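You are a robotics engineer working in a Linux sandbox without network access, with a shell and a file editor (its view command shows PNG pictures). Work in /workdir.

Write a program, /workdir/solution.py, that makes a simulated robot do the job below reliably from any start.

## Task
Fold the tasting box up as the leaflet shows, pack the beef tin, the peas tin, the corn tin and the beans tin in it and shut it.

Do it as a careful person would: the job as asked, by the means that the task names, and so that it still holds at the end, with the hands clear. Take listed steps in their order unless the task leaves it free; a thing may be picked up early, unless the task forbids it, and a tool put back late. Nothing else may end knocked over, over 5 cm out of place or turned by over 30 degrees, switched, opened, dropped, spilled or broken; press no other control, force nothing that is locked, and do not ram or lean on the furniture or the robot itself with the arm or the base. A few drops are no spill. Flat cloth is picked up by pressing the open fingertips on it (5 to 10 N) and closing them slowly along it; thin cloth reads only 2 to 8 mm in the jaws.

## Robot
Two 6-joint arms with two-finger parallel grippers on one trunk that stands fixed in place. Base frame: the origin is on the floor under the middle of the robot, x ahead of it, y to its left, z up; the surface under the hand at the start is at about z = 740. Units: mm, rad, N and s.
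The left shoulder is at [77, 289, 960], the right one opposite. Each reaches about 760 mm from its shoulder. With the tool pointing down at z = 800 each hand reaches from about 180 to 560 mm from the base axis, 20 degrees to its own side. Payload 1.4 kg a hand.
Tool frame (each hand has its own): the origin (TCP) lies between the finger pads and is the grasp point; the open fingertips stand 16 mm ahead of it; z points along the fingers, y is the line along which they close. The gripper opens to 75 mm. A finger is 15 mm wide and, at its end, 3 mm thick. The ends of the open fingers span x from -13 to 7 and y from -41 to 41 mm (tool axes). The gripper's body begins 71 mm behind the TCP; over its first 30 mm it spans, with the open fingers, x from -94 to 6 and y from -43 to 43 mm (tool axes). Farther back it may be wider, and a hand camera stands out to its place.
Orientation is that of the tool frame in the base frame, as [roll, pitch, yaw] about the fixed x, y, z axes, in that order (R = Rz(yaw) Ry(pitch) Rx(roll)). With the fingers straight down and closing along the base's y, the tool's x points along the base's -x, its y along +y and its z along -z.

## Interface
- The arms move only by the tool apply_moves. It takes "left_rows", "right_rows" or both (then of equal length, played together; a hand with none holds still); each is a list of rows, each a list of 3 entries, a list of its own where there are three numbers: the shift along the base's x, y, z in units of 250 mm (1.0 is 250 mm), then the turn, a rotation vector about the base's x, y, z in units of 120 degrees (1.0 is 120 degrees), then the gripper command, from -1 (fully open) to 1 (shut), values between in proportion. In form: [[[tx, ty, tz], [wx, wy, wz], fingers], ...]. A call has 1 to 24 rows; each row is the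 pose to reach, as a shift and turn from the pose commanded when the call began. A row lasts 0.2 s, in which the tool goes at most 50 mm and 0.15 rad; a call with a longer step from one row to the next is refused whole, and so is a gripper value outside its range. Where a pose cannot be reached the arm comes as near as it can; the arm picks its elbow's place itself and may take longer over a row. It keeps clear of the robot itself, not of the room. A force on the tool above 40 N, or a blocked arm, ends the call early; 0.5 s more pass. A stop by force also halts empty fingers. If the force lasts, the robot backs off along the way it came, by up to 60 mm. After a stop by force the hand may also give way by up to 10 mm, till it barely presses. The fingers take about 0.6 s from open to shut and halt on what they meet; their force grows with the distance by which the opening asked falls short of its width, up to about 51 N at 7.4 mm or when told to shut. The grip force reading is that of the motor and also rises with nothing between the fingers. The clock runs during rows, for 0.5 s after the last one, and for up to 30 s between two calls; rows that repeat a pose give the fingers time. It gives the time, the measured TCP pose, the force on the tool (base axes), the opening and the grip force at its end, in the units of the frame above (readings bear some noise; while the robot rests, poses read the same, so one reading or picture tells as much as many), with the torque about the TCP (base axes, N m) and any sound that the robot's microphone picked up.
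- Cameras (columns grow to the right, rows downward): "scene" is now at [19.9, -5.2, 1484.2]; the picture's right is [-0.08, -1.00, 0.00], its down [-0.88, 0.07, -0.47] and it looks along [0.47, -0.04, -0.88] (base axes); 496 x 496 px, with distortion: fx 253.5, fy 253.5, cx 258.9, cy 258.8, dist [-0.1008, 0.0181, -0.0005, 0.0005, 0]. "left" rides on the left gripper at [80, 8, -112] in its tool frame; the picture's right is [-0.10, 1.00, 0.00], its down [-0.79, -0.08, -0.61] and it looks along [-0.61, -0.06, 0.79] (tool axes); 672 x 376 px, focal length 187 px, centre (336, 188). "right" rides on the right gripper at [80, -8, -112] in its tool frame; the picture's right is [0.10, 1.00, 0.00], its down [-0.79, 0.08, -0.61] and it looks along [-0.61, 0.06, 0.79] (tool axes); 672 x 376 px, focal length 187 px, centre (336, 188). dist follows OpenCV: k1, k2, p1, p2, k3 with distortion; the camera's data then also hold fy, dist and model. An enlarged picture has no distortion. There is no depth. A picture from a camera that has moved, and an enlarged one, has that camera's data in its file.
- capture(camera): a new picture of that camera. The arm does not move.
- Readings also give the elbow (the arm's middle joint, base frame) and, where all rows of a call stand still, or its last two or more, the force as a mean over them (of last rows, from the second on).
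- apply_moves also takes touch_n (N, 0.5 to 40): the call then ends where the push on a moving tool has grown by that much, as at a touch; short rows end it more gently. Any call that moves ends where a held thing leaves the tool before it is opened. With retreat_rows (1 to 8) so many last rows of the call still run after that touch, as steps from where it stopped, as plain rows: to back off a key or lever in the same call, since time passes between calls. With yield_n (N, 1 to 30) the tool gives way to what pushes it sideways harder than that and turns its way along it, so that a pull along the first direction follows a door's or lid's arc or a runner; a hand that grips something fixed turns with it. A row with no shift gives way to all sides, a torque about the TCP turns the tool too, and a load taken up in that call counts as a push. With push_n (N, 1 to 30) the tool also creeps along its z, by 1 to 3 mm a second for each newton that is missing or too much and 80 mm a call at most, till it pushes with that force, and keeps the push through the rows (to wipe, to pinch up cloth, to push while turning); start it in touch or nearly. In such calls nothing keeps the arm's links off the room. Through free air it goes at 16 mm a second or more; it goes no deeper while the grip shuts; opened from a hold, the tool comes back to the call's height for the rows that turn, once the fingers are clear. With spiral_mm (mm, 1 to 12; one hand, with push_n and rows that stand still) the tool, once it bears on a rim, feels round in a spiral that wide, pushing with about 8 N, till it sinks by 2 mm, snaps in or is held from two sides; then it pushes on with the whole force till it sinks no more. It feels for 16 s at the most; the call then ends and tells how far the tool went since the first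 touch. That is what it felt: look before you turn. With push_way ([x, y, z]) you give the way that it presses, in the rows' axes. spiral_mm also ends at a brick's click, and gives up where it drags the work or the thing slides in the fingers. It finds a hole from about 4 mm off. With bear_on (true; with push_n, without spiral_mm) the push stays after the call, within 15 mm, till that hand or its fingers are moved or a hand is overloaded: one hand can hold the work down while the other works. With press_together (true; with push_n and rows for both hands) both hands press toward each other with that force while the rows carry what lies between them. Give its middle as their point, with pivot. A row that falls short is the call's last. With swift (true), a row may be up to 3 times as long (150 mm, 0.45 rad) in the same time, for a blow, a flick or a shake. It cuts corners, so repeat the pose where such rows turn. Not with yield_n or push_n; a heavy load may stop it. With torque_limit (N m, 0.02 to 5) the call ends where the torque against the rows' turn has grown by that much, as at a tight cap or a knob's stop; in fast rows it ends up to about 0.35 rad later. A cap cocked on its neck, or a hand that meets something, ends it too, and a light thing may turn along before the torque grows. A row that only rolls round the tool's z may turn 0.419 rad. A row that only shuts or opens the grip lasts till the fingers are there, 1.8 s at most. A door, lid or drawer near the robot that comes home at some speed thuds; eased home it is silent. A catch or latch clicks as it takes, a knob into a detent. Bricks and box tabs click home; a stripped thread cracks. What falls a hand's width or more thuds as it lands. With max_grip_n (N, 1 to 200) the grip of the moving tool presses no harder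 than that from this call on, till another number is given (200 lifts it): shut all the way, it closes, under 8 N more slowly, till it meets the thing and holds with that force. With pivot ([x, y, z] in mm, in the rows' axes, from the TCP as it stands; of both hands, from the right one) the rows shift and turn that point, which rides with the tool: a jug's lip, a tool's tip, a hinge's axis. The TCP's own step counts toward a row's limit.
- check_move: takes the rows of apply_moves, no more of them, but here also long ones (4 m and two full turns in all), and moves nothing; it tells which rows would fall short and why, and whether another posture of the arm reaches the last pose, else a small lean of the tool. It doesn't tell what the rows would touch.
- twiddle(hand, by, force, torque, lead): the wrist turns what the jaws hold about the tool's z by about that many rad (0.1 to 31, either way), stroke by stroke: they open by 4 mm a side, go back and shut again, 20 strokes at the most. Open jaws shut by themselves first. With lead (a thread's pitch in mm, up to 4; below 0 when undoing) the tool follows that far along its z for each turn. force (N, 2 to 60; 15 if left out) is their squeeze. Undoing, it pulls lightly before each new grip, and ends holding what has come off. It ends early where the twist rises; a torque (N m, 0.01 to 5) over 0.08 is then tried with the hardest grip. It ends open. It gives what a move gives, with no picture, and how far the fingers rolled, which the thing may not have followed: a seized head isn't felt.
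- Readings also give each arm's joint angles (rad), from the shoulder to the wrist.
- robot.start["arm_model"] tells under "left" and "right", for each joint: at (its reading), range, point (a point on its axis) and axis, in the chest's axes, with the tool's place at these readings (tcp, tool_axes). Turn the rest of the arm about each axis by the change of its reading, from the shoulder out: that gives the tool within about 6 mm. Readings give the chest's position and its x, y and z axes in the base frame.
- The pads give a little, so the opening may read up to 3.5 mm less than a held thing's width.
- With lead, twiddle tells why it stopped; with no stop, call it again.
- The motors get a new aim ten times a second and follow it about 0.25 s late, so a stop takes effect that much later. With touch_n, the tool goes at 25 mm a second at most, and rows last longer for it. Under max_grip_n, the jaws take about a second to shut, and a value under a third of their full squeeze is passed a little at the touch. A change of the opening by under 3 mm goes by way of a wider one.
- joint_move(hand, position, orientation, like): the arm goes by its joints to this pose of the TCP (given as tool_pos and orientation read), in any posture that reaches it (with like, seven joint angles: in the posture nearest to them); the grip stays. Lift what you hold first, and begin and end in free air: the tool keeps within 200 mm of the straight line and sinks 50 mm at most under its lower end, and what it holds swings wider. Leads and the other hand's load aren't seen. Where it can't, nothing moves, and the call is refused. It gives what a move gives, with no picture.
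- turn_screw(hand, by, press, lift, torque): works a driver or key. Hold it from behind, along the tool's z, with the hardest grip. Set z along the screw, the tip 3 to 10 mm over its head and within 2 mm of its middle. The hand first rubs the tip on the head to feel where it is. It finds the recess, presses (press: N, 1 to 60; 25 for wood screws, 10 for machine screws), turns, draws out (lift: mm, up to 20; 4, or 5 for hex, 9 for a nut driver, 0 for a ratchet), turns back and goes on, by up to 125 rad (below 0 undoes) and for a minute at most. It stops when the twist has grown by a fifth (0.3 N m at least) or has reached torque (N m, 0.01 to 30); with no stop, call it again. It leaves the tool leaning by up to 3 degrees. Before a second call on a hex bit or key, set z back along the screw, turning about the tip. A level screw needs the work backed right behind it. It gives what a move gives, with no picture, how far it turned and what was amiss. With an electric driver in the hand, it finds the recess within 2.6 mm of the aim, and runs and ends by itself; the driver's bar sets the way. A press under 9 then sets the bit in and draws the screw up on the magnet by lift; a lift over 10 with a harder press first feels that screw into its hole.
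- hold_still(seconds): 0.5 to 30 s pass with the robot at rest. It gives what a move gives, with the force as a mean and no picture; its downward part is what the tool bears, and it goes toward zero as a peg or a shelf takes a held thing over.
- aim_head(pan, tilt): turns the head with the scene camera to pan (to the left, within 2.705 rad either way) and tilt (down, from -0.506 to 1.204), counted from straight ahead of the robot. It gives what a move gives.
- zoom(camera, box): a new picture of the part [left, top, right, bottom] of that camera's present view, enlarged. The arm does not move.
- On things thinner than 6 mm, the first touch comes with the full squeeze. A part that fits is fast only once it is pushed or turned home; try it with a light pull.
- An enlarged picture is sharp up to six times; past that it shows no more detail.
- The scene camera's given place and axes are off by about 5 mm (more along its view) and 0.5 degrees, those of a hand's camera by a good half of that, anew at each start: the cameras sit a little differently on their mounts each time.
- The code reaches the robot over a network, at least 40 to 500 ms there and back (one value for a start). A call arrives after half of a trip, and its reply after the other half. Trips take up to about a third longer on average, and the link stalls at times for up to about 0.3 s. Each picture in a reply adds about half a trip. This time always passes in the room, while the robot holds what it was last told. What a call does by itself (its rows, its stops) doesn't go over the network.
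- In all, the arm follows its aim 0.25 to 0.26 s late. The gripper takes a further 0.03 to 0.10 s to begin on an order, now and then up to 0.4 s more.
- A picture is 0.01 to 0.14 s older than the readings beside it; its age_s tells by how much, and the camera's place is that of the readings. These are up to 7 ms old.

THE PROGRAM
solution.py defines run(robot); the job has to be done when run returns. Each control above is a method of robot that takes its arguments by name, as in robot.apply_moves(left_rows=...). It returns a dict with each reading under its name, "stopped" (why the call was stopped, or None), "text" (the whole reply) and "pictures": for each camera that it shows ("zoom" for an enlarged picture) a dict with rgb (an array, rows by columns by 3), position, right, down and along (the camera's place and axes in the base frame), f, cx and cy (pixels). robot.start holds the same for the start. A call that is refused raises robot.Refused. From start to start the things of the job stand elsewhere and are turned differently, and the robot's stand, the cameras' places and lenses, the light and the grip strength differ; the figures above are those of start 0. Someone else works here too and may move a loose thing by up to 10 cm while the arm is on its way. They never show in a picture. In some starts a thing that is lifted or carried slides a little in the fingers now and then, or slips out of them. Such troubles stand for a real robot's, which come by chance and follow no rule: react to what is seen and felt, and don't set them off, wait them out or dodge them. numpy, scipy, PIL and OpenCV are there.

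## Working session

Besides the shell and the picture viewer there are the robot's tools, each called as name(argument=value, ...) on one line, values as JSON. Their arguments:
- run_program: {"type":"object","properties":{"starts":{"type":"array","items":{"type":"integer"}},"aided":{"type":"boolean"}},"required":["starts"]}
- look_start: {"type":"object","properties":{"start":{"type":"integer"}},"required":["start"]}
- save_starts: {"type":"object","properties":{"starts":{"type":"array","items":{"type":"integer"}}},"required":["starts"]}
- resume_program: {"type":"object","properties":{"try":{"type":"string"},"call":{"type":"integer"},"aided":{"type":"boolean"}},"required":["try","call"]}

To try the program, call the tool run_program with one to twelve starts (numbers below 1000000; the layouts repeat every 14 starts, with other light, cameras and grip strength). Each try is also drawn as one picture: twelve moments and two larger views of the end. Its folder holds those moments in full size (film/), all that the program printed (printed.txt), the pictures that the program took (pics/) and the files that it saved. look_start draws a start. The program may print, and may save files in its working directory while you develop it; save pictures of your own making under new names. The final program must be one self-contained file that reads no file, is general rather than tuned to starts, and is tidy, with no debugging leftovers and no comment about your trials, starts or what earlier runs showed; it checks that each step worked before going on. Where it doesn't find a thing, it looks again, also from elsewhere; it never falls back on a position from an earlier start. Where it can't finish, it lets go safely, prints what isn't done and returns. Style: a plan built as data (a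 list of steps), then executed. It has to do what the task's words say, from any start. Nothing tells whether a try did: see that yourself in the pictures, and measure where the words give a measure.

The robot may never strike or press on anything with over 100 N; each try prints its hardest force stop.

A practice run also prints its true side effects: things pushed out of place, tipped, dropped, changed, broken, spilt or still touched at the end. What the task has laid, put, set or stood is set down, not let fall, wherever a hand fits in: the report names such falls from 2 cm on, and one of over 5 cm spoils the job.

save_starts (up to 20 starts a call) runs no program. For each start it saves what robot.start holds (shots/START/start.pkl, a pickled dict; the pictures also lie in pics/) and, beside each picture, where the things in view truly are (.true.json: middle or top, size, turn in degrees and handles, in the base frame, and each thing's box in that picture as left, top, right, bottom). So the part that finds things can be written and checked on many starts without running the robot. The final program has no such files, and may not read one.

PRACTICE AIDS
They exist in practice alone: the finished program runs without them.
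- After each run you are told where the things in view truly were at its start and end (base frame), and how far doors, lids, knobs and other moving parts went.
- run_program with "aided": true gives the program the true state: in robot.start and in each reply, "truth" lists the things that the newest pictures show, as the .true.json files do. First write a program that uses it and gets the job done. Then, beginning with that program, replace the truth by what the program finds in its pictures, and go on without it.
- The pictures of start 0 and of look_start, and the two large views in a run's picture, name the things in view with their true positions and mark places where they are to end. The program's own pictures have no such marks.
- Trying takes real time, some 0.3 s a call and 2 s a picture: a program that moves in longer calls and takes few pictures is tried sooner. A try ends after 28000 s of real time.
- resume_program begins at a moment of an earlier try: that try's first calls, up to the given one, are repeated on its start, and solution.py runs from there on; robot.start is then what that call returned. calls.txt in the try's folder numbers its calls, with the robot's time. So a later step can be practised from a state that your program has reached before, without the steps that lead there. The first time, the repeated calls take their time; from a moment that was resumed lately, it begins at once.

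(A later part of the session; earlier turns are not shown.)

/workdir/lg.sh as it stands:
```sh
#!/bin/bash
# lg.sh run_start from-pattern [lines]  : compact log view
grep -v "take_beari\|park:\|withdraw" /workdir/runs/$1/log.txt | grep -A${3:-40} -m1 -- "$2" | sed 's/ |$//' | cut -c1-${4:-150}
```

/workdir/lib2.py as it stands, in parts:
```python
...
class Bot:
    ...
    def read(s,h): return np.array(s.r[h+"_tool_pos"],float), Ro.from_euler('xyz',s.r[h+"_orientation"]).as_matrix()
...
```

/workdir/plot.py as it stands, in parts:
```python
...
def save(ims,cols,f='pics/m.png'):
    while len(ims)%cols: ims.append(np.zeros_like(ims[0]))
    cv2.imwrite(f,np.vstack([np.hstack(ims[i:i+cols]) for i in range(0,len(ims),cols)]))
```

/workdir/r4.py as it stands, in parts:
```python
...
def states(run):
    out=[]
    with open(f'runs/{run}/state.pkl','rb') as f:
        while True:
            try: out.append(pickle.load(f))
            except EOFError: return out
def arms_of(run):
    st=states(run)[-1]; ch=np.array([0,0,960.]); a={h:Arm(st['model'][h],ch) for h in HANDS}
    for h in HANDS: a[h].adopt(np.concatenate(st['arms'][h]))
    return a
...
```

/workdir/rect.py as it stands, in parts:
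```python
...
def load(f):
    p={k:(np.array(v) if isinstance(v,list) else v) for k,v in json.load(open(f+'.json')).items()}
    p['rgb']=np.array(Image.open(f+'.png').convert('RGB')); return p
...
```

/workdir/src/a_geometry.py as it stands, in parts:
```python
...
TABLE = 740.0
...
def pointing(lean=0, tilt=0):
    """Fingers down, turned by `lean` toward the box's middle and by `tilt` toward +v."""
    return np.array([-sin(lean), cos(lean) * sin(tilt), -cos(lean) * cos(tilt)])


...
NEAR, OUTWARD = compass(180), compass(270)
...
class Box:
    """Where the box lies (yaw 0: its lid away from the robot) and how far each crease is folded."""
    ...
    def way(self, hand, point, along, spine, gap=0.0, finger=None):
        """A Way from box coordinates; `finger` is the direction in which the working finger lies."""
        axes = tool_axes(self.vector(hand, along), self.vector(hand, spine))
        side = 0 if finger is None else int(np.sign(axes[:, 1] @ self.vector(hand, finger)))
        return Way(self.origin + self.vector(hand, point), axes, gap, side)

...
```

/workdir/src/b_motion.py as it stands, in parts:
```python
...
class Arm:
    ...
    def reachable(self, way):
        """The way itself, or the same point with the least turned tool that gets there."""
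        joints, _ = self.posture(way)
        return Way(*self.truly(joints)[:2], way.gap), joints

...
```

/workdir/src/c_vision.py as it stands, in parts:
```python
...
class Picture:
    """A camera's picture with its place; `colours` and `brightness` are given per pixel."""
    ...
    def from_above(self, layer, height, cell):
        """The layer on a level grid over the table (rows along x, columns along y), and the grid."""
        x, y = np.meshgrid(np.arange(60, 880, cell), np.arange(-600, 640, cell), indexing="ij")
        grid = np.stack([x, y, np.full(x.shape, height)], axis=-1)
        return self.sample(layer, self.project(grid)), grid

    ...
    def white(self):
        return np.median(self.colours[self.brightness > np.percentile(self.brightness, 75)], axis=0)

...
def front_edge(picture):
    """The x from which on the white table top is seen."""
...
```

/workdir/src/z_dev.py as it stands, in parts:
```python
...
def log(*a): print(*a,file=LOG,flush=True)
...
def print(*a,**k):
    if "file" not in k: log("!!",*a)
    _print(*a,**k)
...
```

```bash
cd /workdir; for d in runs/07[2-4]_start*; do python3 - $d <<'E'
import sys,re
cur={};out=[]
L=open(sys.argv[1]+'/log.txt').read().split('\n')
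prev=None
for i,l in enumerate(L):
    before=dict(cur)
    if '|' in l:
        for k,v in re.findall(r' ([A-Z]+)=(-?\d+)',l.split('|')[1]): cur[k]=int(v)
    m=re.match(r'\[\d+\] fold_back_:(\d+) ([lr]) p\[-?(\d+),(\d+)',l)
    if m and 65<int(m[3])<80 and int(m[4])<60 and l.split(' o')[1].startswith(('30','29','31')):
        h=m[2].upper(); out.append(f"{h}S {before.get(h+'S')}->{cur.get(h+'S')} BE {before.get(h+'BE')}->{cur.get(h+'BE')} BW{cur.get('BW',0)}")
print(sys.argv[1][5:],' | '.join(out))
E
done; ls runs/074_start28/film
```

```text
072_start0 
073_start14 RS 83->89 BE -31->149 BW0 | LS 75->90 BE -7->128 BW0
073_start15 RS 80->85 BE -16->145 BW0 | LS 75->86 BE -9->-6 BW0 | LS 80->89 BE -6->143 BW0
073_start17 RS 71->86 BE -4->139 BW0 | LS 78->88 BE -14->134 BW0
073_start18 RS 80->88 BE -19->142 BW0 | LS 74->86 BE -5->138 BW0
073_start19 RS 78->90 BE -11->138 BW0 | LS 78->88 BE -10->-7 BW0 | LS 83->88 BE -7->146 BW0
073_start20 RS 80->86 BE -18->142 BW0 | LS 74->87 BE -7->142 BW0
073_start21 RS 80->88 BE -10->136 BW0 | LS 81->88 BE -21->-5 BW0 | LS 88->88 BE -5->139 BW0
073_start22 RS 78->86 BE -12->142 BW0 | LS 81->91 BE -23->133 BW0
073_start23 RS 76->86 BE -7->140 BW0 | LS 78->87 BE -11->138 BW0
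073_start24 RS 77->88 BE -10->139 BW2 | LS 76->87 BE -12->1 BW2 | LS 81->88 BE 1->141 BW2
073_start26 RS 80->87 BE -19->139 BW0 | LS 77->89 BE -10->-6 BW0 | LS 82->86 BE -6->149 BW0
073_start27 RS 73->86 BE -6->140 BW0 | LS 80->88 BE -22->140 BW0
074_start28 RS 81->86 BE -26->4 BW0 | RS 86->86 BE 4->4 BW0 | RS 86->86 BE 4->4 BW0
074_start29 RS 84->87 BE -18->136 BW0 | LS 77->90 BE -10->-10 BW0 | LS 82->88 BE -10->137 BW0
074_start30 RS 77->88 BE -8->132 BW0 | LS 78->90 BE -15->142 BW0
074_start31 RS 72->85 BE -5->143 BW0 | LS 77->88 BE -14->135 BW0
074_start33 RS 80->88 BE -17->141 BW0 | LS 76->88 BE -9->-6 BW0 | LS 81->88 BE -6->144 BW0
074_start34 RS 83->90 BE -29->142 BW0 | LS 79->88 BE -10->140 BW0
074_start35 RS 76->89 BE -10->137 BW0 | LS 73->85 BE -6->0 BW0 | LS 77->87 BE 0->140 BW0
074_start36 RS 78->89 BE -15->141 BW2 | LS 78->88 BE -14->138 BW2
074_start37 RS 78->90 BE -10->132 BW0 | LS 78->84 BE -12->149 BW0
074_start38 RS 77->87 BE -10->141 BW0 | LS 76->85 BE -10->0 BW0 | LS 82->87 BE 0->141 BW0
074_start39 RS 77->88 BE -13->139 BW0 | LS 74->87 BE -8->140 BW0
074_start41 RS 76->89 BE -8->140 BW2 | LS 77->85 BE -9->142 BW0
00_0s.png
01_19s.png
02_53s.png
03_77s.png
04_101s.png
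05_154s.png
06_192s.png
07_275s.png
08_342s.png
09_424s.png
10_590s.png
11_622s.png
```

```bash
cd /workdir; grep -B6 -A14 -m1 "practice fault" runs/074_start30/log.txt | cut -c1-200; grep -h HEARD runs/074_start31/log.txt | cut -c1-250; grep -h "40 N\|passed its limit" runs/07[34]_start*/log.txt | grep -v "^!!" | cut -c1-120; for d in runs/07[34]_start*; do echo -n "${d:5} "; grep "raise_back" $d/log.txt | grep -o "box\[[^]]*\]" | tr '\n' ' '; echo; done
```

```text
[616] roll:1295 r p[27,-59,28] e[-3,0,5] F[1,-2,8] o32 | RFE=92 IW=60
[618] roll:1295 r p[27,-61,27] e[-3,2,8] F[2,-2,0] o27 | RFE=90 FW=88 WT=79 IW=65 STOP stopped in row 2 (right hand): the held thing left the tool; the commanded pose is now the measured one
[620] roll:1295 r p[27,-62,23] e[-3,1,5] F[0,-1,7] o27 | WT=82 RS=88
[622] roll_front:1318 l p[-84,-6,20] e[0,0,-3] F[-2,0,20] o2 |
[624] roll_front:1319 l p[-84,-5,11] e[0,1,-11] F[0,0,2] o30 | LS=88
[626] roll_front:1320 l p[-82,-1,70] e[2,5,-17] F[1,0,-2] o30 |
!! roll the inner wall down into its slots: practice fault
[629] withdraw:1663 r p[39,-64,100] e[-3,2,-2] F[-1,0,-2] o27 | IW=61 BW=2 box[441,-2,7]
[631] withdraw:1663 l p[-84,-3,101] e[-1,3,-4] F[0,0,-2] o30 | box[437,-5,7]
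[633] park:439 l p[-438,-148,179] e[-2,-1,-1] F[0,0,0] o30 r p[412,-242,179] e[-5,4,-1] F[2,1,0] o26 | LFE=81 LS=83 RFE=80 FW=50 WT=48 IW=34 BW=0 RS=81 box[288,-509,-85] STOP stopped in row 18 (right 
[635] park:439 l p[-437,-147,180] e[-1,0,0] F[1,-3,-1] o30 r p[417,-242,179] e[-1,3,-1] F[-2,-2,-1] o26 |
[639] side_view:860 r p[201,-11,62] e[1,-1,2] F[0,-1,1] o0 |
[642] park:439 r p[414,-245,179] e[-3,1,-1] F[2,2,0] o0 |
[649] SEE FAILED [446.2,13.2,6.6] d[158.2,522.2,91.6] mis16.0 FW=43/50 WT=0/48 IW=0/34 LFE=69/81 RFE=70/80 110s
!! roll the inner wall down into its slots: the box is not seen in the shape it should have
=== raise the front wall (call 649, 1152 s real, 778 s robot)
[651] hold_side:1258 l p[-113,-6,76] e[-3,-1,2] F[1,0,1] o44 |
[657] SEE FAILED [446.2,13.2,6.6] d[158.2,522.2,91.6] mis16.0 FW=43/50 WT=0/48 IW=0/34 LFE=69/81 RFE=70/80 25s
!! roll the inner wall down into its slots: the box is not seen in the shape it should have
[659] withdraw:1663 l p[-117,-2,100] e[0,3,-4] F[0,0,-1] o44 |
[661] park:439 l p[-434,-146,179] e[3,1,-1] F[0,3,0] o44 |
[653] roll_front:1333 r p[28,-68,7] e[-2,2,2] F[0,0,1] o12 | IW=98 WT=81 box[445,-6,-1] STOP stopped in row 2 (right hand): the held thing left the tool; the commanded pose is now the measured one HEARD click, click
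[1238] park:439 l p[-425,-49,179] e[5,3,-1] F[1,-2,-1] o0 r p[427,-56,181] e[-3,4,1] F[-1,-2,-2] o40 | box[253,-173,-40] beef[183,-134,-684] peas[251,-136,-681] corn[144,-102,-679] beans[200,-197,-680] HEARD thud, thud, thud
[841] roll_front:1294 r p[28,-59,53] e[-2,-2,21] F[3,-1,16] o38 | RFE=89 STOP stopped in row 2 (right hand): the force o
[886] roll_front:1294 r p[28,-54,55] e[-2,1,19] F[5,-5,14] o47 | RFE=89 WT=58 IW=65 STOP stopped in row 3 (right hand): 
[870] hold_down:1081 l p[-41,-21,2] e[-3,1,-13] F[0,1,5] o0 | box[321,-10,0] STOP stopped in row 4 (left hand): the forc
[888] hold_down:1081 l p[-40,-21,4] e[-2,1,-11] F[1,0,6] o0 | box[327,-9,0] STOP stopped in row 4 (left hand): the force
[492] fold_back_:1207 l p[-85,39,17] e[0,3,-3] F[0,0,0] o50 | LS=83 LBE=142 RS=72 RBE=86 STOP stopped in row 1 (right ha
[1191] slide_box:1071 r p[99,-33,88] e[12,-33,56] F[-3,2,26] o36 | TK=68 STOP stopped in row 3 (right hand): the force o
[1156] shut_lid:1568 r p[-1,-33,87] e[-9,46,44] F[2,-4,13] o40 | RBE=107 TK=91 beef[278,46,3] STOP stopped in row 2 (rig
073_start14 box[320,-2,-2] box[319,-4,-3] box[324,-5,-1] 
073_start15 
073_start17 box[336,-5,-2] box[334,-6,-3] box[343,-6,1] 
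073_start18 box[328,-9,-2] box[327,-11,-3] box[335,-11,1] 
073_start19 box[321,-12,-1] box[319,-14,-2] box[328,-14,2] 
073_start20 box[325,7,-1] box[333,5,2] 
073_start21 box[328,-3,-1] box[327,-5,-2] box[337,-5,2] 
073_start22 box[327,-11,-1] box[332,-13,1] 
073_start23 box[368,1,-1] box[377,0,2] box[379,-4,1] box[377,-5,0] box[387,-6,4] 
073_start24 box[325,-4,-2] box[333,-6,1] 
073_start26 box[327,-16,0] box[333,-17,2] 
073_start27 box[333,1,-2] box[332,-1,-3] box[337,-3,-2] 
074_start28 
074_start29 box[338,7,-1] box[339,3,-2] box[348,2,1] 
074_start30 
074_start31 box[330,-4,-1] box[337,-5,2] 
074_start33 box[324,-4,0] box[323,-6,0] box[321,-8,-2] box[330,-7,2] 
074_start34 box[324,7,-1] box[331,7,2] 
074_start35 box[326,9,-2] box[325,7,-3] box[323,6,-4] box[335,7,1] 
074_start36 
074_start37 box[323,3,0] box[325,2,0] box[323,1,0] box[309,4,-1] box[285,5,-1] box[280,6,-1] box[273,9,-4] box[279,6,1] box[324,3,-1] box[326,3,-1] box[324,2,-2] box[320,1,-2] box[318,1,-2] box[321,2,0] box[323,1,0] box[325,-1,-1] box[324,-3,-1] box[321,-4,-2] box[318,-4,-3] box[325,-3,1] 
074_start38 box[324,1,0] box[323,-1,-1] box[321,-2,-2] box[318,-4,-4] box[331,-2,2] 
074_start39 box[326,1,-1] box[325,-1,-1] box[328,-1,0] 
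074_start41 
```

```bash
cd /workdir; ./lg.sh 074_start29 "=== fold the tuck" 44 140; for d in runs/07[34]_start*; do echo -n "${d:5} "; grep -m1 -A14 "=== fold the tuck" $d/log.txt | grep fold_tuck | head -4 | sed 's/.*r p/p/; s/F\[[^]]*\]//; s/box.*//' | tr '\n' ' ' | cut -c1-200; grep -c "missed the lid" $d/log.txt; done
```

```text
=== fold the tuck flap (call 974, 1576 s real, 1065 s robot)
=== raise the back wall (call 974, 1576 s real, 1065 s robot)
[976] hold_down:1093 l p[-39,-23,60] e[-1,-1,0] F[0,0,1] o0
[978] hold_down:1094 l p[-41,-23,15] e[-3,-1,0] F[0,0,2] o0
[980] hold_down:1095 l p[-41,-23,3] e[-3,-1,-12] F[2,1,-1] o0
[982] hold_down:1095 l p[-41,-23,0] e[0,0,-3] F[-6,-7,28] o0
[983] SEE [334.0,4.5,-1.6] d[-4.0,-1.5,-0.6] mis0.2 LW=103/96 RW=96/91 1s
[985] fold_tuck:1385 r p[71,241,126] e[4,-1,2] F[-1,2,1] o75
[987] fold_tuck:1386 r p[29,257,71] e[-1,-2,4] F[1,0,1] o75 | LID=-2 RW=93
[989] fold_tuck:1386 r p[29,258,67] e[-2,-1,2] F[4,-7,0] o75
[991] fold_tuck:1387 r p[30,84,192] e[0,4,-3] F[-1,2,0] o36 | BW=22
[993] fold_tuck:1390 r p[29,95,195] e[-1,3,1] F[3,-5,-2] o24
[995] fold_tuck:1390 r p[32,91,190] e[1,0,-2] F[-4,5,2] o24
[997] fold_tuck:1390 r p[30,94,195] e[0,2,0] F[0,0,0] o24 | box[339,5,-1]
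[999] fold_tuck:1391 r p[30,93,195] e[0,1,0] F[2,-4,-2] o0
!! fold the tuck flap: the finger has missed the lid's end
[1006] SEE [334.2,2.8,-1.7] d[-4.8,-2.2,-0.7] mis0.3 BW=18/22 TK=4/0 LW=103/96 3s
=== raise the back wall (call 1006, 1614 s real, 1104 s robot)
[1008] hold_down:1093 l p[-40,-25,61] e[-2,-3,1] F[0,0,2] o0
[1010] hold_down:1094 l p[-39,-23,15] e[-1,-1,0] F[0,-1,2] o0
[1012] hold_down:1095 l p[-38,-23,3] e[0,-1,-12] F[0,0,1] o0
[1014] hold_down:1095 l p[-39,-24,1] e[0,0,-2] F[-6,-7,25] o0
[1015] SEE [334.8,3.0,-1.9] d[-4.2,-2.0,-0.9] mis0.2 BW=18/22 LW=103/96 1s
[1017] raise_back:1358 r p[80,166,123] e[-1,-3,1] F[0,0,1] o30
[1019] raise_back:1359 r p[82,199,62] e[1,-4,0] F[2,-5,0] o30
[1021] raise_back:1359 r p[80,205,63] e[-1,-1,2] F[3,-5,1] o30
[1023] raise_back:1359 r p[81,202,60] e[0,-2,0] F[-2,2,0] o30
[1025] raise_back:1360 r p[83,203,60] e[1,-1,0] F[-2,2,0] o3 | RW=90
[1027] raise_back:1363 r p[83,152,116] e[1,1,-1] F[-1,4,-2] o3
[1029] raise_back:1363 r p[83,108,135] e[2,1,-2] F[-2,4,-1] o3
[1031] raise_back:1363 r p[84,79,138] e[3,1,-2] F[-1,4,-2] o3 | BW=81 LID=-0
[1033] raise_back:1363 r p[84,54,137] e[3,1,-1] F[-1,5,-2] o3 | BW=90 box[339,3,-2]
[1035] raise_back:1364 r p[80,141,126] e[-1,-1,2] F[3,-3,1] o3 | LID=8 box[348,2,1]
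[1037] raise_back:1365 r p[80,142,126] e[-1,1,2] F[3,-4,0] o30 | LID=-0
[1039] raise_back:1366 r p[80,92,172] e[-2,1,-1] F[-2,3,-1] o30 | BW=35
[1046] SEE [342.8,-0.5,0.7] d[-5.2,-2.5,-0.3] mis0.4 BW=33/35 LW=103/96 2s
[1047] TIN beef scene [331,240,32] d[-6.2,-4.5,0.0,0.5]
[1047] TIN peas scene [449,235,-26] d[-7.2,-5.0,0.0,0.0]
[1048] TIN corn scene [495,-325,18] d[-9.8,-2.8,0.0,0.0]
[1048] TIN beans scene [344,-257,107] d[-8.0,-1.8,0.0,0.0]
[1050] slide_box:1070 r p[86,-1,79] e[-1,-1,2] F[1,0,2] o36
[1052] slide_box:1071 r p[85,-1,33] e[-1,-1,1] F[0,-1,1] o36
[1054] slide_box:1072 r p[85,-1,33] e[-1,-1,1] F[-2,1,2] o2 | box[348,4,1]
[1056] slide_box:1073 r p[86,-24,33] e[0,0,1] F[-2,6,6] o2 | box[327,2,0]
[1058] slide_box:1074 r p[86,-24,33] e[0,0,1] F[2,-3,0] o36
073_start14 p[70,237,137] e[3,1,0]  o75 | p[30,250,80] e[0,-2,0]  o75 | p[29,88,195] e[-1,8,1]  o36 | BW=77 LID=7  p[30,96,196] e[0,3,2]  o24 | 
0
073_start15 0
073_start17 p[71,237,130] e[4,-3,1]  o75 | p[32,252,72] e[2,-4,0]  o75 | p[29,260,75] e[0,1,2]  o75 | LID=-2 p[31,254,67] e[1,-2,-4]  o75 | 
0
073_start18 p[70,234,135] e[3,-3,1]  o75 | p[31,250,79] e[1,-4,1]  o75 | p[29,256,79] e[0,0,2]  o75 | p[31,250,72] e[1,-3,-3]  o75 | LID=-2 
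0
073_start19 p[70,235,136] e[3,-1,-1]  o75 | p[30,249,81] e[0,-3,2]  o75 | p[30,252,80] e[0,-2,1]  o75 | p[30,86,193] e[0,6,-1]  o36 | BW=77 LID=6 
0
073_start20 p[70,238,135] e[3,-1,4]  o75 | p[30,252,76] e[0,-4,2]  o75 | p[29,258,75] e[-1,0,3]  o75 | LID=-2 p[32,252,67] e[1,-4,-3]  o75 | 
0
073_start21 p[70,229,144] e[2,-3,1]  o75 | p[29,244,87] e[-1,-3,1]  o75 | p[29,249,88] e[-2,-1,3]  o75 | p[31,247,85] e[-1,-2,1]  o75 |  
0
073_start22 p[70,236,137] e[3,-2,3]  o75 | p[31,251,78] e[1,-3,2]  o75 | LID=-2 p[29,254,78] e[0,-2,3]  o75 | p[30,253,75] e[0,-2,1]  o75 | 
0
073_start23 p[68,240,135] e[1,2,3]  o72 | p[29,251,75] e[0,-3,1]  o72 | p[29,255,72] e[0,-3,-1]  o72 | p[27,260,78] e[-2,1,4]  o72 | 
1
073_start24 p[69,239,132] e[2,0,2]  o74 | p[30,254,73] e[0,-2,1]  o74 | LID=-2 p[29,258,73] e[-1,0,1]  o74 | p[31,254,69] e[-1,-2,-3]  o74 | 
0
073_start26 p[71,236,131] e[4,-3,0]  o75 | p[33,251,75] e[3,-4,1]  o75 | RW=93 p[29,257,75] e[2,-1,2]  o75 | LID=-2 p[30,254,71] e[1,-2,0]  o75 | 
0
073_start27 p[69,238,129] e[2,-3,2]  o75 | p[30,254,69] e[0,-4,-1]  o75 | LID=-2 p[28,262,72] e[-2,2,1]  o75 | p[32,254,64] e[-1,-3,-5]  o75 | 
0
074_start28 0
074_start29 p[71,241,126] e[4,-1,2]  o75 | p[29,257,71] e[-1,-2,4]  o75 | LID=-2 RW=93 p[29,258,67] e[-2,-1,2]  o75 | p[30,84,192] e[0,4,-3]  o36 | BW=22 
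1
074_start30 0
074_start31 p[69,241,122] e[2,-3,0]  o75 | p[31,259,65] e[1,-1,1]  o75 | LID=-2 p[31,84,193] e[1,3,-2]  o36 | BW=32 p[29,95,195] e[-1,2,2]  o24 | 
1
074_start33 p[70,236,134] e[3,-3,2]  o75 | p[32,251,76] e[2,-4,1]  o75 | p[28,259,77] e[-1,1,3]  o75 | LID=-2 p[32,250,67] e[1,-3,-5]  o75 | 
0
074_start34 p[70,233,136] e[3,-5,3]  o75 | p[31,251,76] e[1,-3,1]  o75 | p[31,253,77] e[1,-2,1]  o75 | p[27,92,197] e[-3,12,3]  o37 | BW=75 LID=8 
1
074_start35 p[69,236,130] e[2,-4,1]  o74 | p[29,252,72] e[-1,-5,0]  o74 | p[28,260,73] e[-3,0,2]  o74 | p[32,254,65] e[-1,-4,-4]  o74 | LID=-2 
0
074_start36 0
074_start37 0
074_start38 p[70,237,134] e[3,-1,2]  o75 | p[30,251,76] e[0,-4,1]  o75 | p[29,257,77] e[-2,0,3]  o75 | p[31,253,72] e[-1,-2,0]  o75 | LID=-2 
0
074_start39 p[69,240,126] e[2,-1,0]  o75 | p[30,254,71] e[0,-4,1]  o75 | LID=-2 p[28,261,72] e[-2,1,3]  o75 | p[31,254,63] e[-1,-3,-4]  o75 | 
0
074_start41 0
```

```bash
cd /workdir; cat r4.py r5.py ed.py x6.py
```

```text
from off import *
import sys
def states(run):
    out=[]
    with open(f'runs/{run}/state.pkl','rb') as f:
        while True:
            try: out.append(pickle.load(f))
            except EOFError: return out
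def arms_of(run):
    st=states(run)[-1]; ch=np.array([0,0,960.]); a={h:Arm(st['model'][h],ch) for h in HANDS}
    for h in HANDS: a[h].adopt(np.concatenate(st['arms'][h]))
    return a
if __name__=='__main__':
  np.set_printoptions(precision=2)
  for run,x in (('071_start1',349),('071_start2',353),('071_start11',351)):
    a=arms_of(run)['right']; box=Box(x,0,0); print(run,a.limits)
    for p,lean,tilt in (((10,267,105),30,12),((10,232,111),30,12),((10,190,160),22,12),((10,267,105),22,22),((30,250,105),30,30)):
        w=box.way('right',p,pointing(lean,tilt),OUTWARD,75,finger=(0,1,0)); r,j=a.reachable(w); z=box.axes.T@r.axes[:,2]
        print(p,lean,tilt,'->',j,'lean%.0f tilt%.0f'%(np.degrees(np.arcsin(-z[0])),np.degrees(np.arctan2(z[1],-z[2]))))
from r4 import *
np.set_printoptions(precision=2)
a=arms_of('073_start14')['right']
for x,y in ((310,-25),(324,0),(377,20),(440,0)):
  box=Box(x,y,0)
  w=box.way("right", (200, -10, 60), pointing(40), NEAR); print(x,y,a.posture(w))
print(a.limits)
def sub(path,a,b,n=1):
    path='/workdir/src/'+[f for f in __import__('os').listdir('/workdir/src') if f.startswith(path)][0]
    s=open(path).read(); assert a in s,(path,a); open(path,'w').write(s.replace(a,b) if n==0 else s.replace(a,b,n))
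def block(path,start,end,new):
    path='/workdir/src/'+[f for f in __import__('os').listdir('/workdir/src') if f.startswith(path)][0]
    s=open(path).read(); a=s.index(start); b=s.index(end,a+1) if end else len(s); open(path,'w').write(s[:a]+new+s[b:])

_lift=Hands.lift
def lift(s,hand,height):
    _lift(s,hand,height)
    if "fault" not in DEV and int(abs(DEV["model"]["left"]["at"][0])*1000)%4==0: DEV["fault"]=1; raise Hitch("practice fault")
Hands.lift=lift
```

```bash
cd /workdir; cat src/c_vision.py
```

```text
# ---------------------------------------------------------------- pictures

class Picture:
    """A camera's picture with its place; `colours` and `brightness` are given per pixel."""

    def __init__(self, shot):
        self.position = np.array(shot["position"], float)
        self.axes = Rotation.from_matrix(np.column_stack([shot["right"], shot["down"], shot["along"]])).as_matrix()
        self.focal = np.array([shot["f"], shot.get("fy", shot["f"])])
        self.centre = np.array([shot["cx"], shot["cy"]]) - 0.5
        self.distortion = shot.get("dist")
        self.rgb = cv2.GaussianBlur(shot["rgb"].astype(np.float32), (0, 0), 0.6)
        self.brightness = self.rgb.mean(axis=2)
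        self.colours = np.log((self.rgb[..., ::2] + 8) / (self.rgb[..., 1:2] + 8))
        self.clear = np.ones_like(self.brightness)

    def project(self, points, position=None, axes=None):
        position, axes = (self.position, self.axes) if position is None else (position, axes)
        rays = (points - position) @ axes
        plane = rays[..., :2] / np.maximum(rays[..., 2:], 1.0)
        if self.distortion is not None:
            k1, k2, p1, p2, k3 = self.distortion
            x, y, r = plane[..., 0], plane[..., 1], (plane ** 2).sum(axis=-1)
            scale = 1 + k1 * r + k2 * r ** 2 + k3 * r ** 3
            plane = np.stack([x * scale + 2 * p1 * x * y + p2 * (r + 2 * x * x),
                              y * scale + p1 * (r + 2 * y * y) + 2 * p2 * x * y], axis=-1)
        return self.centre + self.focal * plane

    def scale(self, point):
        """Pixels per mm at that point."""
        return self.focal[0] / max(1.0, (point - self.position) @ self.axes[:, 2])

    def sample(self, layer, pixels):
        pixels = pixels.astype(np.float32)
        return cv2.remap(layer, pixels[..., 0], pixels[..., 1], cv2.INTER_LINEAR)

    def from_above(self, layer, height, cell):
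        """The layer on a level grid over the table (rows along x, columns along y), and the grid."""
        x, y = np.meshgrid(np.arange(60, 880, cell), np.arange(-600, 640, cell), indexing="ij")
        grid = np.stack([x, y, np.full(x.shape, height)], axis=-1)
        return self.sample(layer, self.project(grid)), grid

    def paint(self, canvas, points, value=255):
        """Fill the convex hull of the points' image."""
        pixels = np.clip(self.project(points.reshape(-1, 3)), -4000, 4000)
        cv2.fillConvexPoly(canvas, cv2.convexHull((16 * pixels).round().astype(np.int32)), value, cv2.LINE_AA, 4)

    def canvas(self):
        return np.zeros(self.brightness.shape, np.uint8)

    def white(self):
        return np.median(self.colours[self.brightness > np.percentile(self.brightness, 75)], axis=0)

    def likeness(self, colour):
        """From -1 to 1: whether a pixel has the hue of `colour` and about half its strength or more."""
        colour = np.float32(colour)
        share = self.colours @ colour / (colour @ colour)
        astray = np.linalg.norm(self.colours - share[..., None] * colour, axis=2) / norm(colour)
        return np.clip(3 * (share - 0.3 - astray), -1, 1) * self.clear


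def climb(score, start, moves, scales):
    """Pattern search: the nearby values with the best score, and that score."""
    best, top = np.array(start, float), score(start)
    for scale in scales:
        for _ in range(8):
            before = top
            for move in [sign * scale * move for move in moves for sign in (1, -1)]:
                while (value := score(best + move)) > top:
                    best, top = best + move, value
            if top == before:
                break
    return best, top


# ---------------------------------------------------------------- seeing the flat blank

def outline_marks():
    """Points along the blank's longer edges and their outward normals, in the box frame."""
    points, normals = [], []
    for a, b in zip(BLANK_OUTLINE, np.roll(BLANK_OUTLINE, -1, axis=0)):
        length, (du, dv) = norm(b - a), unit(b - a)
        if length >= 12:
            for along in np.linspace(2.5, length - 2.5, int(length / 4)):
                points.append((a[0] + du * along, a[1] + dv * along, CARD))
                normals.append((dv, -du, 0))
    return np.array(points), np.array(normals)


def card_edges(picture, pixels, normals, reach):
    """Where card gives way to the table along each normal, and whether it does."""
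    along = np.arange(-reach - 3, reach + 3.1, 0.5)
    probes = pixels[:, None] + normals[:, None] * along[:, None]
    blue, bright, brown = (picture.sample(layer, probes) for layer in (
        np.ascontiguousarray(picture.rgb[..., 2]), picture.brightness,
        picture.colours[..., 0] - picture.colours[..., 1]))
    rise = (blue[:, 7:-5] - blue[:, 5:-7]) * (
        (brown[:, :-12] - brown[:, 12:] > 0.2) & (bright[:, :-12] > 45) & (bright[:, 12:] > 60))
    return pixels + normals * along[6:-6][rise.argmax(axis=1), None], rise.max(axis=1) > 5


def camera_over_blank(picture, box, reaches):
    """The camera's place and axes in the box frame, from the flat blank's outline, or None."""
    points, normals = outline_marks()
    points, normals = box.origin + points @ box.axes.T, normals @ box.axes.T
    points[((picture.position - points) * normals).sum(axis=1) > 0, 2] -= CARD
    tangents = np.cross(UP, normals)

    def camera(change):
        return picture.position + change[:3], matrix_of(change[3:] / 100) @ picture.axes

    change = np.zeros(6)
    for reach in reaches:
        pixels = picture.project(points, *camera(change))
        across = (picture.project(points + tangents, *camera(change)) - pixels)[:, ::-1] * (-1, 1)
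        across /= np.linalg.norm(across, axis=1, keepdims=True) + 1e-9
        edges, found = card_edges(picture, pixels, across, reach)
        if found.sum() < 60:
            return None
        fit = least_squares(lambda x: np.r_[((picture.project(points, *camera(x)) - edges) * across)
                                            .sum(axis=1)[found], 0.03 * x],
                            change, loss="cauchy", f_scale=max(0.5, reach / 6))
        change = fit.x
    position, axes = camera(change)
    good = (np.abs(fit.fun) < 1).sum() > max(60, 0.7 * found.sum())
    return (box.axes.T @ (position - box.origin), box.axes.T @ axes) if good else None


# ---------------------------------------------------------------- seeing the box

RANGES = {"side": (0, 115), "ear": (-50, 130), "wall": (0, 100), "top": (-10, 100),
          "lid": (-15, 100), "tuck": (-10, 110), "wing": (0, 120)}


def card_layer(picture):
    """From -1 (table) to 1 (card); 0 on the tins, labels and all."""
    red, blue = picture.colours[..., 0], picture.colours[..., 1]
    share = (red - blue) / (CARD_COLOUR[0] - CARD_COLOUR[1])
    coloured = np.uint8((red > 0.55) | (red < -0.2) | (blue < -0.75)) * np.uint8(picture.clear)
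    label = np.ones((int(42 * picture.focal[0] / (picture.position[2] - TABLE)),) * 2)
    tins = cv2.morphologyEx(cv2.medianBlur(coloured, 5), cv2.MORPH_CLOSE, label) & (np.abs(share) < 0.55)
    return np.float32(np.clip(4 * (share - 0.55), -1, 1) * picture.clear * (coloured | tins == 0))


def rim_layer(picture):
    """High where the dark flutes show in a cut edge."""
    around = cv2.medianBlur(picture.brightness.astype(np.uint8), 15).astype(np.float32) + 5
    darker = cv2.GaussianBlur(np.abs(1 - (picture.brightness + 5) / around), (0, 0), 0.8)
    return np.float32((np.clip(darker / 0.12, 0, 2) - 0.7) * picture.clear)


def fluted_edges():
    """For each panel, the corners at which its cut edges across the flutes begin."""
    return {name: [i for i, (a, b) in enumerate(zip(panel.outline, panel.outline[1:] + panel.outline[:1]))
                   if abs(b[1] - a[1]) > 1.5 * abs(b[0] - a[0]) and max(abs(a[0]), abs(b[0])) > 100]
            for name, panel in PANELS.items()}


FLUTED = fluted_edges()


def draw_box(picture, box):
    """The box as the picture should show it: where there is card, and where fluted edges."""
    card, rims = picture.canvas(), picture.canvas()
    for name, slab in sorted(box.slabs().items(), key=lambda item: item[1][..., 2].max()):
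        picture.paint(card, slab)
        picture.paint(rims, slab, 0)
        for i in FLUTED[name]:
            rim = slab[:, [i, (i + 1) % slab.shape[1]]]
            if np.cross(rim[0, 1] - rim[0, 0], rim[1, 0] - rim[0, 0]) @ unit(picture.position - rim[0, 0]) > 0:
                picture.paint(rims, rim)
    return card, rims


def fit_box(pictures, guess, prices):
    """The box that suits the pictures best, and its score. Its pose is all but free, and so are
    the creases in `prices`, each at that price for a degree off the guess."""
    creases = list(prices)
    layers = [(picture, card_layer(picture), rim_layer(picture), 255 * picture.scale(guess.origin) ** 2)
              for picture in pictures]
    start = np.r_[guess.pose, [guess[crease] for crease in creases]]

    limits = np.reshape([RANGES[crease.split()[-1]] for crease in creases], (-1, 2)).T

    def build(values):
        return Box(*values[:3], {**guess.angles, **dict(zip(creases, np.clip(values[3:], *limits)))})

    def score(values):
        total = -np.dot([10, 10, 10, *prices.values()], np.abs(values - start))
        for picture, card_seen, rims_seen, area in layers:
            card, rims = draw_box(picture, build(values))
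            total += (np.vdot(card_seen, np.float32(card)) + np.vdot(rims_seen, np.float32(rims))) / area
        return total

    singles = np.diag([1, 1, 0.4] + [1.5] * len(creases))
    pairs = [singles[3 + i] - singles[3 + creases.index(PANELS[crease].parent)]
             for i, crease in enumerate(creases) if PANELS[crease].parent in creases]
    values, _ = climb(score, start, singles[:3], (4, 2))
    for i, crease in 2 * list(enumerate(creases, 3)):
        tries = [np.r_[values[:i], angle, values[i + 1:]] for angle in np.arange(*limits[:, i - 3], 3)]
        values = max(tries + [values], key=score)
    values, top = climb(score, values, [*singles, *pairs], (2, 1, 0.5, 0.25))
    return build(values), top


def misfit(picture, box):
    """By how much the card's outline is off the box's, on average; large if too little shows."""
    card, _ = draw_box(picture, box)
    width = 2 * int(8 * picture.scale(box.origin)) + 1
    band = (cv2.morphologyEx(card, cv2.MORPH_GRADIENT, np.ones((width, width))) > 127) & (picture.clear > 0)
    wrong = band & (card_layer(picture) * (card - 127.5) < -64)
    return 16 * wrong.sum() / band.sum() if band.sum() > 300 * width * picture.scale(box.origin) / 2 else 16.0


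def search_box(picture, shape, sweep):
    """The rough pose of a box like `shape`, wherever it lies, turned from that by up to `sweep`."""
    cell = 4.0
    seen, grid = picture.from_above(card_layer(picture), TABLE + CARD, cell)
    card, _ = picture.from_above(np.float32(draw_box(picture, shape)[0] > 127), TABLE + CARD, cell)
    middle = (shape.origin[1::-1] - grid[0, 0, 1::-1]) / cell
    best = (-np.inf,)
    for turn in range(-sweep, sweep + 1, 4):
        warp = cv2.getRotationMatrix2D(tuple(middle), turn, 1)
        warp[:, 2] += 90 - middle
        inside = cv2.warpAffine(card, warp, (181, 181))
        ring = cv2.dilate(inside, np.ones((9, 9))) - inside
        match = cv2.filter2D(seen, -1, inside / inside.sum() - ring / ring.sum(), borderType=cv2.BORDER_CONSTANT)
        best = max(best, (match.max(), *grid.reshape(-1, 3)[match.argmax(), :2], shape.pose[2] + turn))
    return Box(best[1], best[2], (best[3] + 180) % 360 - 180, shape.angles)


def front_edge(picture):
    """The x from which on the white table top is seen."""
    white = (np.linalg.norm(picture.colours, axis=2) < 0.12) & (
        picture.brightness > 0.65 * np.percentile(picture.brightness, 80))
    seen, grid = picture.from_above(np.float32(white), TABLE, 3.0)
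    runs = cv2.erode(seen, np.ones((7, 1)), anchor=(0, 0))[:, np.abs(grid[0, :, 1] - 50) < 250] > 0.5
    return float(np.percentile(grid[runs.argmax(axis=0), 0, 0][runs.any(axis=0)], 30))


# ---------------------------------------------------------------- seeing the tins

def fit_tin(picture, name, build, start, moves):
    """The tin, of those that `build` makes of some values, that suits the picture best,
    and how well its coloured top and its white label do, from -1 to 1."""
    like = np.float32(picture.likeness(TIN_COLOURS[name]))
    lettered = np.maximum(like, -0.1)

    def drawn(tin):
        parts = picture.canvas(), picture.canvas(), picture.canvas()
        for part, corners in zip(parts, (TIN_CORNERS * TIN_TOP, TIN_CORNERS[4:] * TIN_TOP, TIN_CORNERS[4:] * TIN_LABEL)):
            picture.paint(part, tin.centre + corners @ tin.axes.T)
        return cv2.subtract(parts[0], parts[1]), cv2.subtract(parts[1], parts[2]), parts[2]

    def score(values):
        sides, rim, _ = drawn(build(values))
        return np.vdot(like, np.float32(rim)) + 0.5 * np.vdot(lettered, np.float32(sides))

    tin = build(climb(score, start, moves, (8, 4, 2, 1, 0.5, 0.25))[0])
    sides, rim, label = ((part > 127) & (picture.clear > 0) for part in drawn(tin))
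    scale = picture.scale(tin.centre)
    if min(rim.sum(), label.sum()) < 500 * scale ** 2:
        return tin, -1.0
    body = sides | rim
    around = (cv2.dilate(np.uint8(body), np.ones((2 * int(8 * scale) + 1,) * 2)) > 0) & ~body
    paper = (np.linalg.norm(picture.colours, axis=2) < 0.25) & (picture.brightness > 0.8 * picture.brightness[rim].mean())
    return tin, float(min((like[rim].mean() - like[around].mean()) / 2, 2.5 * paper[label].mean()))


def lying_tin(picture, name, base):
    """The tin lying on a surface at height `base`, wherever the picture shows it, or None."""
    cell = 2.0
    seen, grid = picture.from_above(np.float32(picture.likeness(TIN_COLOURS[name]) > 0), base + TIN[2], cell)
    radius = np.hypot(*np.mgrid[-32:33, -32:33]) * cell
    kernel = np.float32(np.select([radius < 17, radius < 42, radius < 50, radius < 64], [-1.5, 1, 0, -1]))
    match = cv2.filter2D(seen, -1, kernel)
    for _ in range(3):
        peak = grid.reshape(-1, 3)[match.argmax()]
        match[np.linalg.norm(grid - peak, axis=2) < 50] = -np.inf
        tin, quality = max((fit_tin(picture, name, lambda v: Tin(np.r_[v[:2], base + TIN[2] / 2], yawed(v[2])),
                                    np.r_[peak[:2], yaw], np.diag([1, 1, 2])) for yaw in (0, 60, 120)),
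                           key=lambda found: found[1])
        if quality > 0.45:
            return tin
    return None
```

```bash
cd /workdir; ./mk.py CHECK=True TRIES=3 >/dev/null; cat > r6.py <<'E'
from r4 import *
np.set_printoptions(precision=2)
for run in ('074_start29','074_start37'):
  a=arms_of(run)['right']
  for x in (324,340,361,375):
    box=Box(x,0,0); print(run,x,end=': ')
    for u,lean in ((30,32),(25,40),(20,45),(40,36)):
        w=box.way('right',(u,290,85),pointing(lean,6),OUTWARD,75,finger=(0,1,0)); r,j=a.reachable(w); z=box.axes.T@r.axes[:,2]; xx=box.axes.T@r.axes[:,1]
        print('u%d L%d -> lean%.0f tilt%.0f ytilt %.0f;'%(u,lean,np.degrees(np.arcsin(-z[0])),np.degrees(np.arctan2(z[1],-z[2])),np.degrees(np.arcsin(abs(xx[2])))),end=' ')
    print()
E
python3 r6.py; grep -h "SEE" runs/074_start37/log.txt | head -3 | cut -c1-100; python3 - <<'E'
from r4 import *
for s in (28,29,30,31,33,34,35,36,37,38,39,41): print(s,s%14,states(f'074_start{s}')[-1]['edge'],end='; ')
E
```

```text
074_start29 324: u30 L32 -> lean34 tilt12 ytilt 11; u25 L40 -> lean41 tilt10 ytilt 8; u20 L45 -> lean45 tilt8 ytilt 7; u40 L36 -> lean37 tilt10 ytilt 9; 
074_start29 340: u30 L32 -> lean35 tilt16 ytilt 14; u25 L40 -> lean42 tilt14 ytilt 11; u20 L45 -> lean46 tilt12 ytilt 10; u40 L36 -> lean38 tilt14 ytilt 12; 
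074_start29 361: u30 L32 -> lean36 tilt21 ytilt 17; u25 L40 -> lean43 tilt19 ytilt 15; u20 L45 -> lean48 tilt19 ytilt 13; u40 L36 -> lean39 tilt19 ytilt 15; 
074_start29 375: u30 L32 -> lean37 tilt24 ytilt 20; u25 L40 -> lean44 tilt23 ytilt 17; u20 L45 -> lean48 tilt23 ytilt 15; u40 L36 -> lean40 tilt23 ytilt 18; 
074_start37 324: u30 L32 -> lean32 tilt7 ytilt 7; u25 L40 -> lean40 tilt6 ytilt 6; u20 L45 -> lean45 tilt6 ytilt 6; u40 L36 -> lean36 tilt6 ytilt 6; 
074_start37 340: u30 L32 -> lean33 tilt10 ytilt 10; u25 L40 -> lean41 tilt8 ytilt 7; u20 L45 -> lean45 tilt6 ytilt 6; u40 L36 -> lean37 tilt8 ytilt 8; 
074_start37 361: u30 L32 -> lean35 tilt15 ytilt 13; u25 L40 -> lean42 tilt13 ytilt 11; u20 L45 -> lean46 tilt12 ytilt 9; u40 L36 -> lean38 tilt13 ytilt 11; 
074_start37 375: u30 L32 -> lean36 tilt19 ytilt 16; u25 L40 -> lean43 tilt17 ytilt 13; u20 L45 -> lean47 tilt16 ytilt 12; u40 L36 -> lean39 tilt17 ytilt 14; 
[7] SEE [452.2,98.2,10.2] d[-0.8,-4.8,-0.8] mis1.1  3s
[113] SEE [455.6,100.6,10.5] d[2.6,-2.4,-0.5] mis0.7  2s
[218] SEE [438.0,18.0,3.2] d[1.0,-2.0,0.2] mis1.3 RS=0/-0 2s
28 0 192.0; 29 1 186.0; 30 2 258.0; 31 3 192.0; 33 5 198.0; 34 6 204.0; 35 7 186.0; 36 8 252.0; 37 9 198.0; 38 10 189.0; 39 11 195.0; 41 13 201.0; 
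```

```bash
cd /workdir; ls runs/074_start37/pics | head -5; ls runs/074_start37/pics | wc -l; cat off.py; ls shots | tr '\n' ' '; python3 -c "
from PIL import Image
a=Image.open('runs/074_start37/film/00_0s.png'); print(a.size)
import glob
fs=sorted(glob.glob('runs/074_start37/film/*')); b=Image.open(fs[-1])
im=Image.new('RGB',(a.width+b.width,a.height)); im.paste(a,(0,0)); im.paste(b,(a.width,0)); im.save('pics/m.png')"
```

```text
000_left.json
000_left.png
000_right.json
000_right.png
000_scene.json
186
# offline helpers
import pickle,glob,numpy as np,cv2
src=''.join(open(f).read() for f in sorted(glob.glob('/workdir/src/[a-y]_*.py')))
exec(src,globals())
np.set_printoptions(precision=1,suppress=True,linewidth=170)
def recs(path,kinds=None):
    out=[]
    with open(path,'rb') as f:
        while True:
            try: r=pickle.load(f)
            except EOFError: break
            if kinds is None or r['kind'] in kinds: out.append(r)
    return out
def pic(d):
    p=Picture({**d['shot'],'rgb':cv2.imdecode(d['jpg'],1)}); p.colours-=d['white']; p.position,p.axes=d['position'],d['axes']
    p.clear=np.unpackbits(d['clear'])[:p.brightness.size].reshape(p.brightness.shape).astype(np.float32); p.camera=d['camera']; p.shot=d['shot']; return p
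def tpose(r):
    b=r['truth']['tasting box']; return np.array([*b['centre'][:2],(b['yaw']+270)%360-180])
def tangles(r): return {n:t['now'] for n,t in r['truth'].items() if 'now' in t and n in PANELS}
def overlay(p,b,colour=(0,0,255)):
    im=np.ascontiguousarray(p.shot_rgb if hasattr(p,'shot_rgb') else np.clip(p.rgb,0,255).astype(np.uint8))
    card,_=draw_box(p,b); cs,_=cv2.findContours(np.uint8(card>127),cv2.RETR_LIST,cv2.CHAIN_APPROX_NONE)
    im[p.clear==0]//=2; cv2.drawContours(im,cs,-1,colour,1); return im
def show(ims,path='pics/m.png'):
    from PIL import Image
    h=max(i.shape[0] for i in ims); Image.fromarray(np.hstack([np.pad(i if i.ndim==3 else np.dstack([i]*3),((0,h-i.shape[0]),(0,4),(0,0))) for i in ims])).save(path)
0 1 10 11 12 13 2 3 4 5 6 7 8 9 (640, 400)
```

View /workdir/pics/m.png

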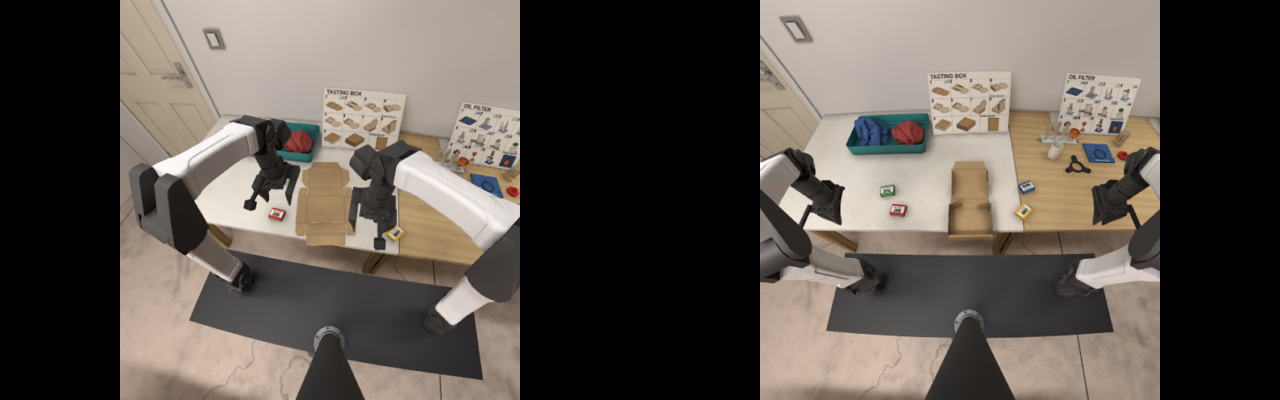

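```bash
cd /workdir; ls runs/074_start37/pics | sed -n 6,14p; ls -d runs/07*/pics | wc -l; cat runs/074_start37/pics/00[1-9]_scene.json | head -c 700; echo; cat > e1.py <<'E'
from off import *
import json,os
from PIL import Image
def overview(d):
    f=sorted(glob.glob(d+'/pics/*_scene.png'))[1]; j=json.load(open(f[:-3]+'json')); j['rgb']=np.array(Image.open(f).convert('RGB')); return j
if __name__=='__main__':
  ims=[]
  for d in sorted(glob.glob('runs/07[34]_start*')):
    if not glob.glob(d+'/pics/*_scene.png'): continue
    j=overview(d); p=Picture(j); p.colours-=p.white(); e=front_edge(p); print(d,e)
    top,grid=p.from_above(p.rgb,TABLE,3.0); t=np.uint8(top[:120,100:320])[::-1,::-1].copy(); r=119-int((e-60)/3); t[r,::4]=(255,0,0); ims.append(t)
  rows=[np.hstack(ims[i:i+6]+[ims[0]*0]*(6-len(ims[i:i+6]))) for i in range(0,len(ims),6)]
  Image.fromarray(np.vstack(rows)).save('pics/m.png')
E
python3 e1.py
```

```text
000_scene.png
007_scene.json
007_scene.png
008_zoom.json
008_zoom.png
009_zoom.json
009_zoom.png
013_left.json
013_left.png
40
{"position": [18.9, -0.1, 1483.0], "right": [-0.0016, -1.0, 0.0], "down": [-0.8904, 0.0014, -0.4552], "along": [0.4552, -0.0007, -0.8904], "f": 235.6, "cx": 258.9, "cy": 258.8, "fy": 235.5, "dist": [-0.1008, 0.0181, -0.0005, 0.0005, 0], "model": "radial", "age_s": 0.024}
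runs/073_start14 198.0
runs/073_start15 201.0
runs/073_start17 183.0
runs/073_start18 198.0
runs/073_start19 204.0
runs/073_start20 198.0
runs/073_start21 177.0
runs/073_start22 189.0
runs/073_start23 303.0
runs/073_start24 195.0
runs/073_start26 189.0
runs/073_start27 195.0
runs/074_start28 192.0
runs/074_start29 186.0
runs/074_start30 258.0
runs/074_start31 192.0
runs/074_start33 198.0
runs/074_start34 204.0
runs/074_start35 186.0
runs/074_start36 252.0
runs/074_start37 198.0
runs/074_start38 189.0
runs/074_start39 195.0
runs/074_start41 201.0
```

View /workdir/pics/m.png

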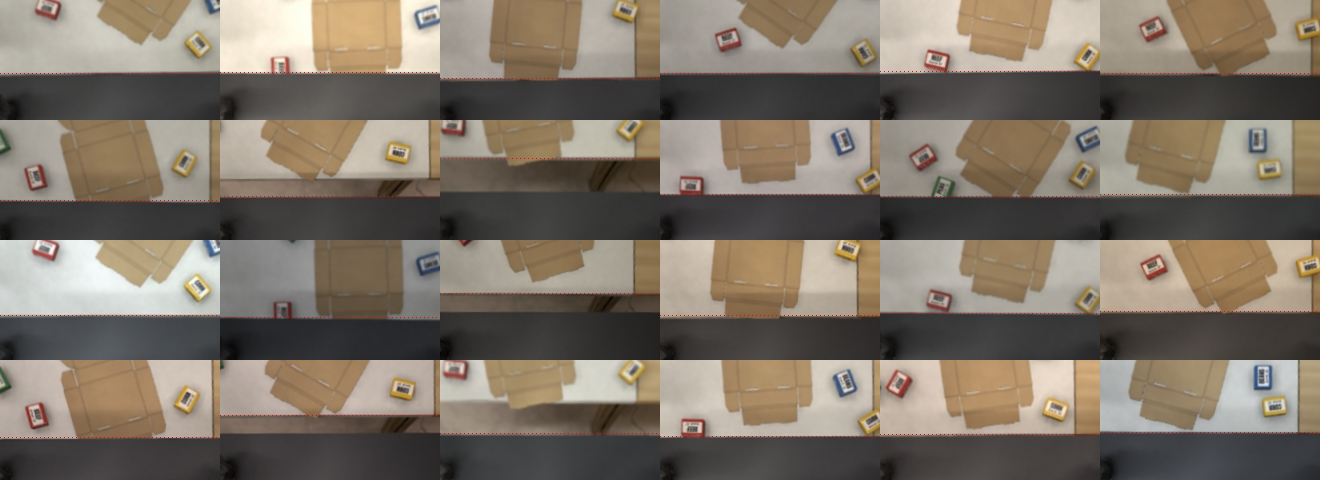

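```bash
cd /workdir; cat > e2.py <<'E'
from e1 import *
def prof(p):
    seen, grid = p.from_above(np.ascontiguousarray(p.rgb[..., 2]), TABLE, 3.0)
    seen=np.log(seen[:110, np.abs(grid[0, :, 1] - 100) < 250]+8)
    rise=np.percentile(seen[6:]-seen[:-6],65,axis=1)
    return grid[3:107,0,0],rise
for d in sorted(glob.glob('runs/07*_start*')):
    if len(glob.glob(d+'/pics/*_scene.png'))<2: continue
    j=overview(d); p=Picture(j); x,r=prof(p)
    pk=[(int(x[i]),round(float(r[i]),2)) for i in range(1,len(x)-1) if r[i]>=r[max(0,i-5):i+6].max() and r[i]>0.05 and x[i]>130]
    print(d[5:],pk)
E
python3 e2.py
```

```text
070_start0 [(195, 0.96), (267, 0.05)]
070_start10 [(201, 0.98), (267, 0.07)]
070_start2 [(195, 0.27), (249, 0.92)]
071_start0 [(195, 0.96), (267, 0.05)]
071_start1 [(180, 0.86), (207, 0.07), (255, 0.14)]
071_start11 [(192, 0.95)]
071_start12 [(189, 0.98), (264, 0.05)]
071_start13 [(192, 0.95), (264, 0.07)]
071_start2 [(195, 0.27), (243, 0.88)]
071_start3 [(186, 0.95), (255, 0.09)]
071_start4 [(180, 0.96)]
071_start6 [(195, 0.95), (267, 0.1)]
071_start7 [(195, 0.96), (279, 0.08)]
071_start8 [(192, 0.41), (240, 0.66)]
071_start9 [(189, 0.31), (294, 0.78)]
072_start0 [(195, 0.96), (267, 0.05)]
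073_start14 [(198, 0.97)]
073_start15 [(198, 0.93), (273, 0.07)]
073_start17 [(180, 0.93), (252, 0.08)]
073_start18 [(198, 0.95), (264, 0.05)]
073_start19 [(201, 0.96), (282, 0.09)]
073_start20 [(195, 0.88), (267, 0.15)]
073_start21 [(177, 0.94), (258, 0.1)]
073_start22 [(192, 0.57), (246, 0.53)]
073_start23 [(201, 0.29), (303, 0.74)]
073_start24 [(198, 0.99), (261, 0.07)]
073_start26 [(189, 0.95), (267, 0.1)]
073_start27 [(192, 0.94), (267, 0.05)]
074_start28 [(192, 0.96), (261, 0.06)]
074_start29 [(183, 0.91), (258, 0.11)]
074_start30 [(207, 0.39), (261, 0.91)]
074_start31 [(186, 0.96), (258, 0.16)]
074_start33 [(198, 0.97), (279, 0.08)]
074_start34 [(204, 0.96), (273, 0.07)]
074_start35 [(186, 0.95), (267, 0.11)]
074_start36 [(204, 0.42), (249, 0.76)]
074_start37 [(195, 0.57), (288, 0.58)]
074_start38 [(192, 0.97), (258, 0.05)]
074_start39 [(192, 0.92), (264, 0.08)]
074_start41 [(201, 0.94), (276, 0.06)]
```

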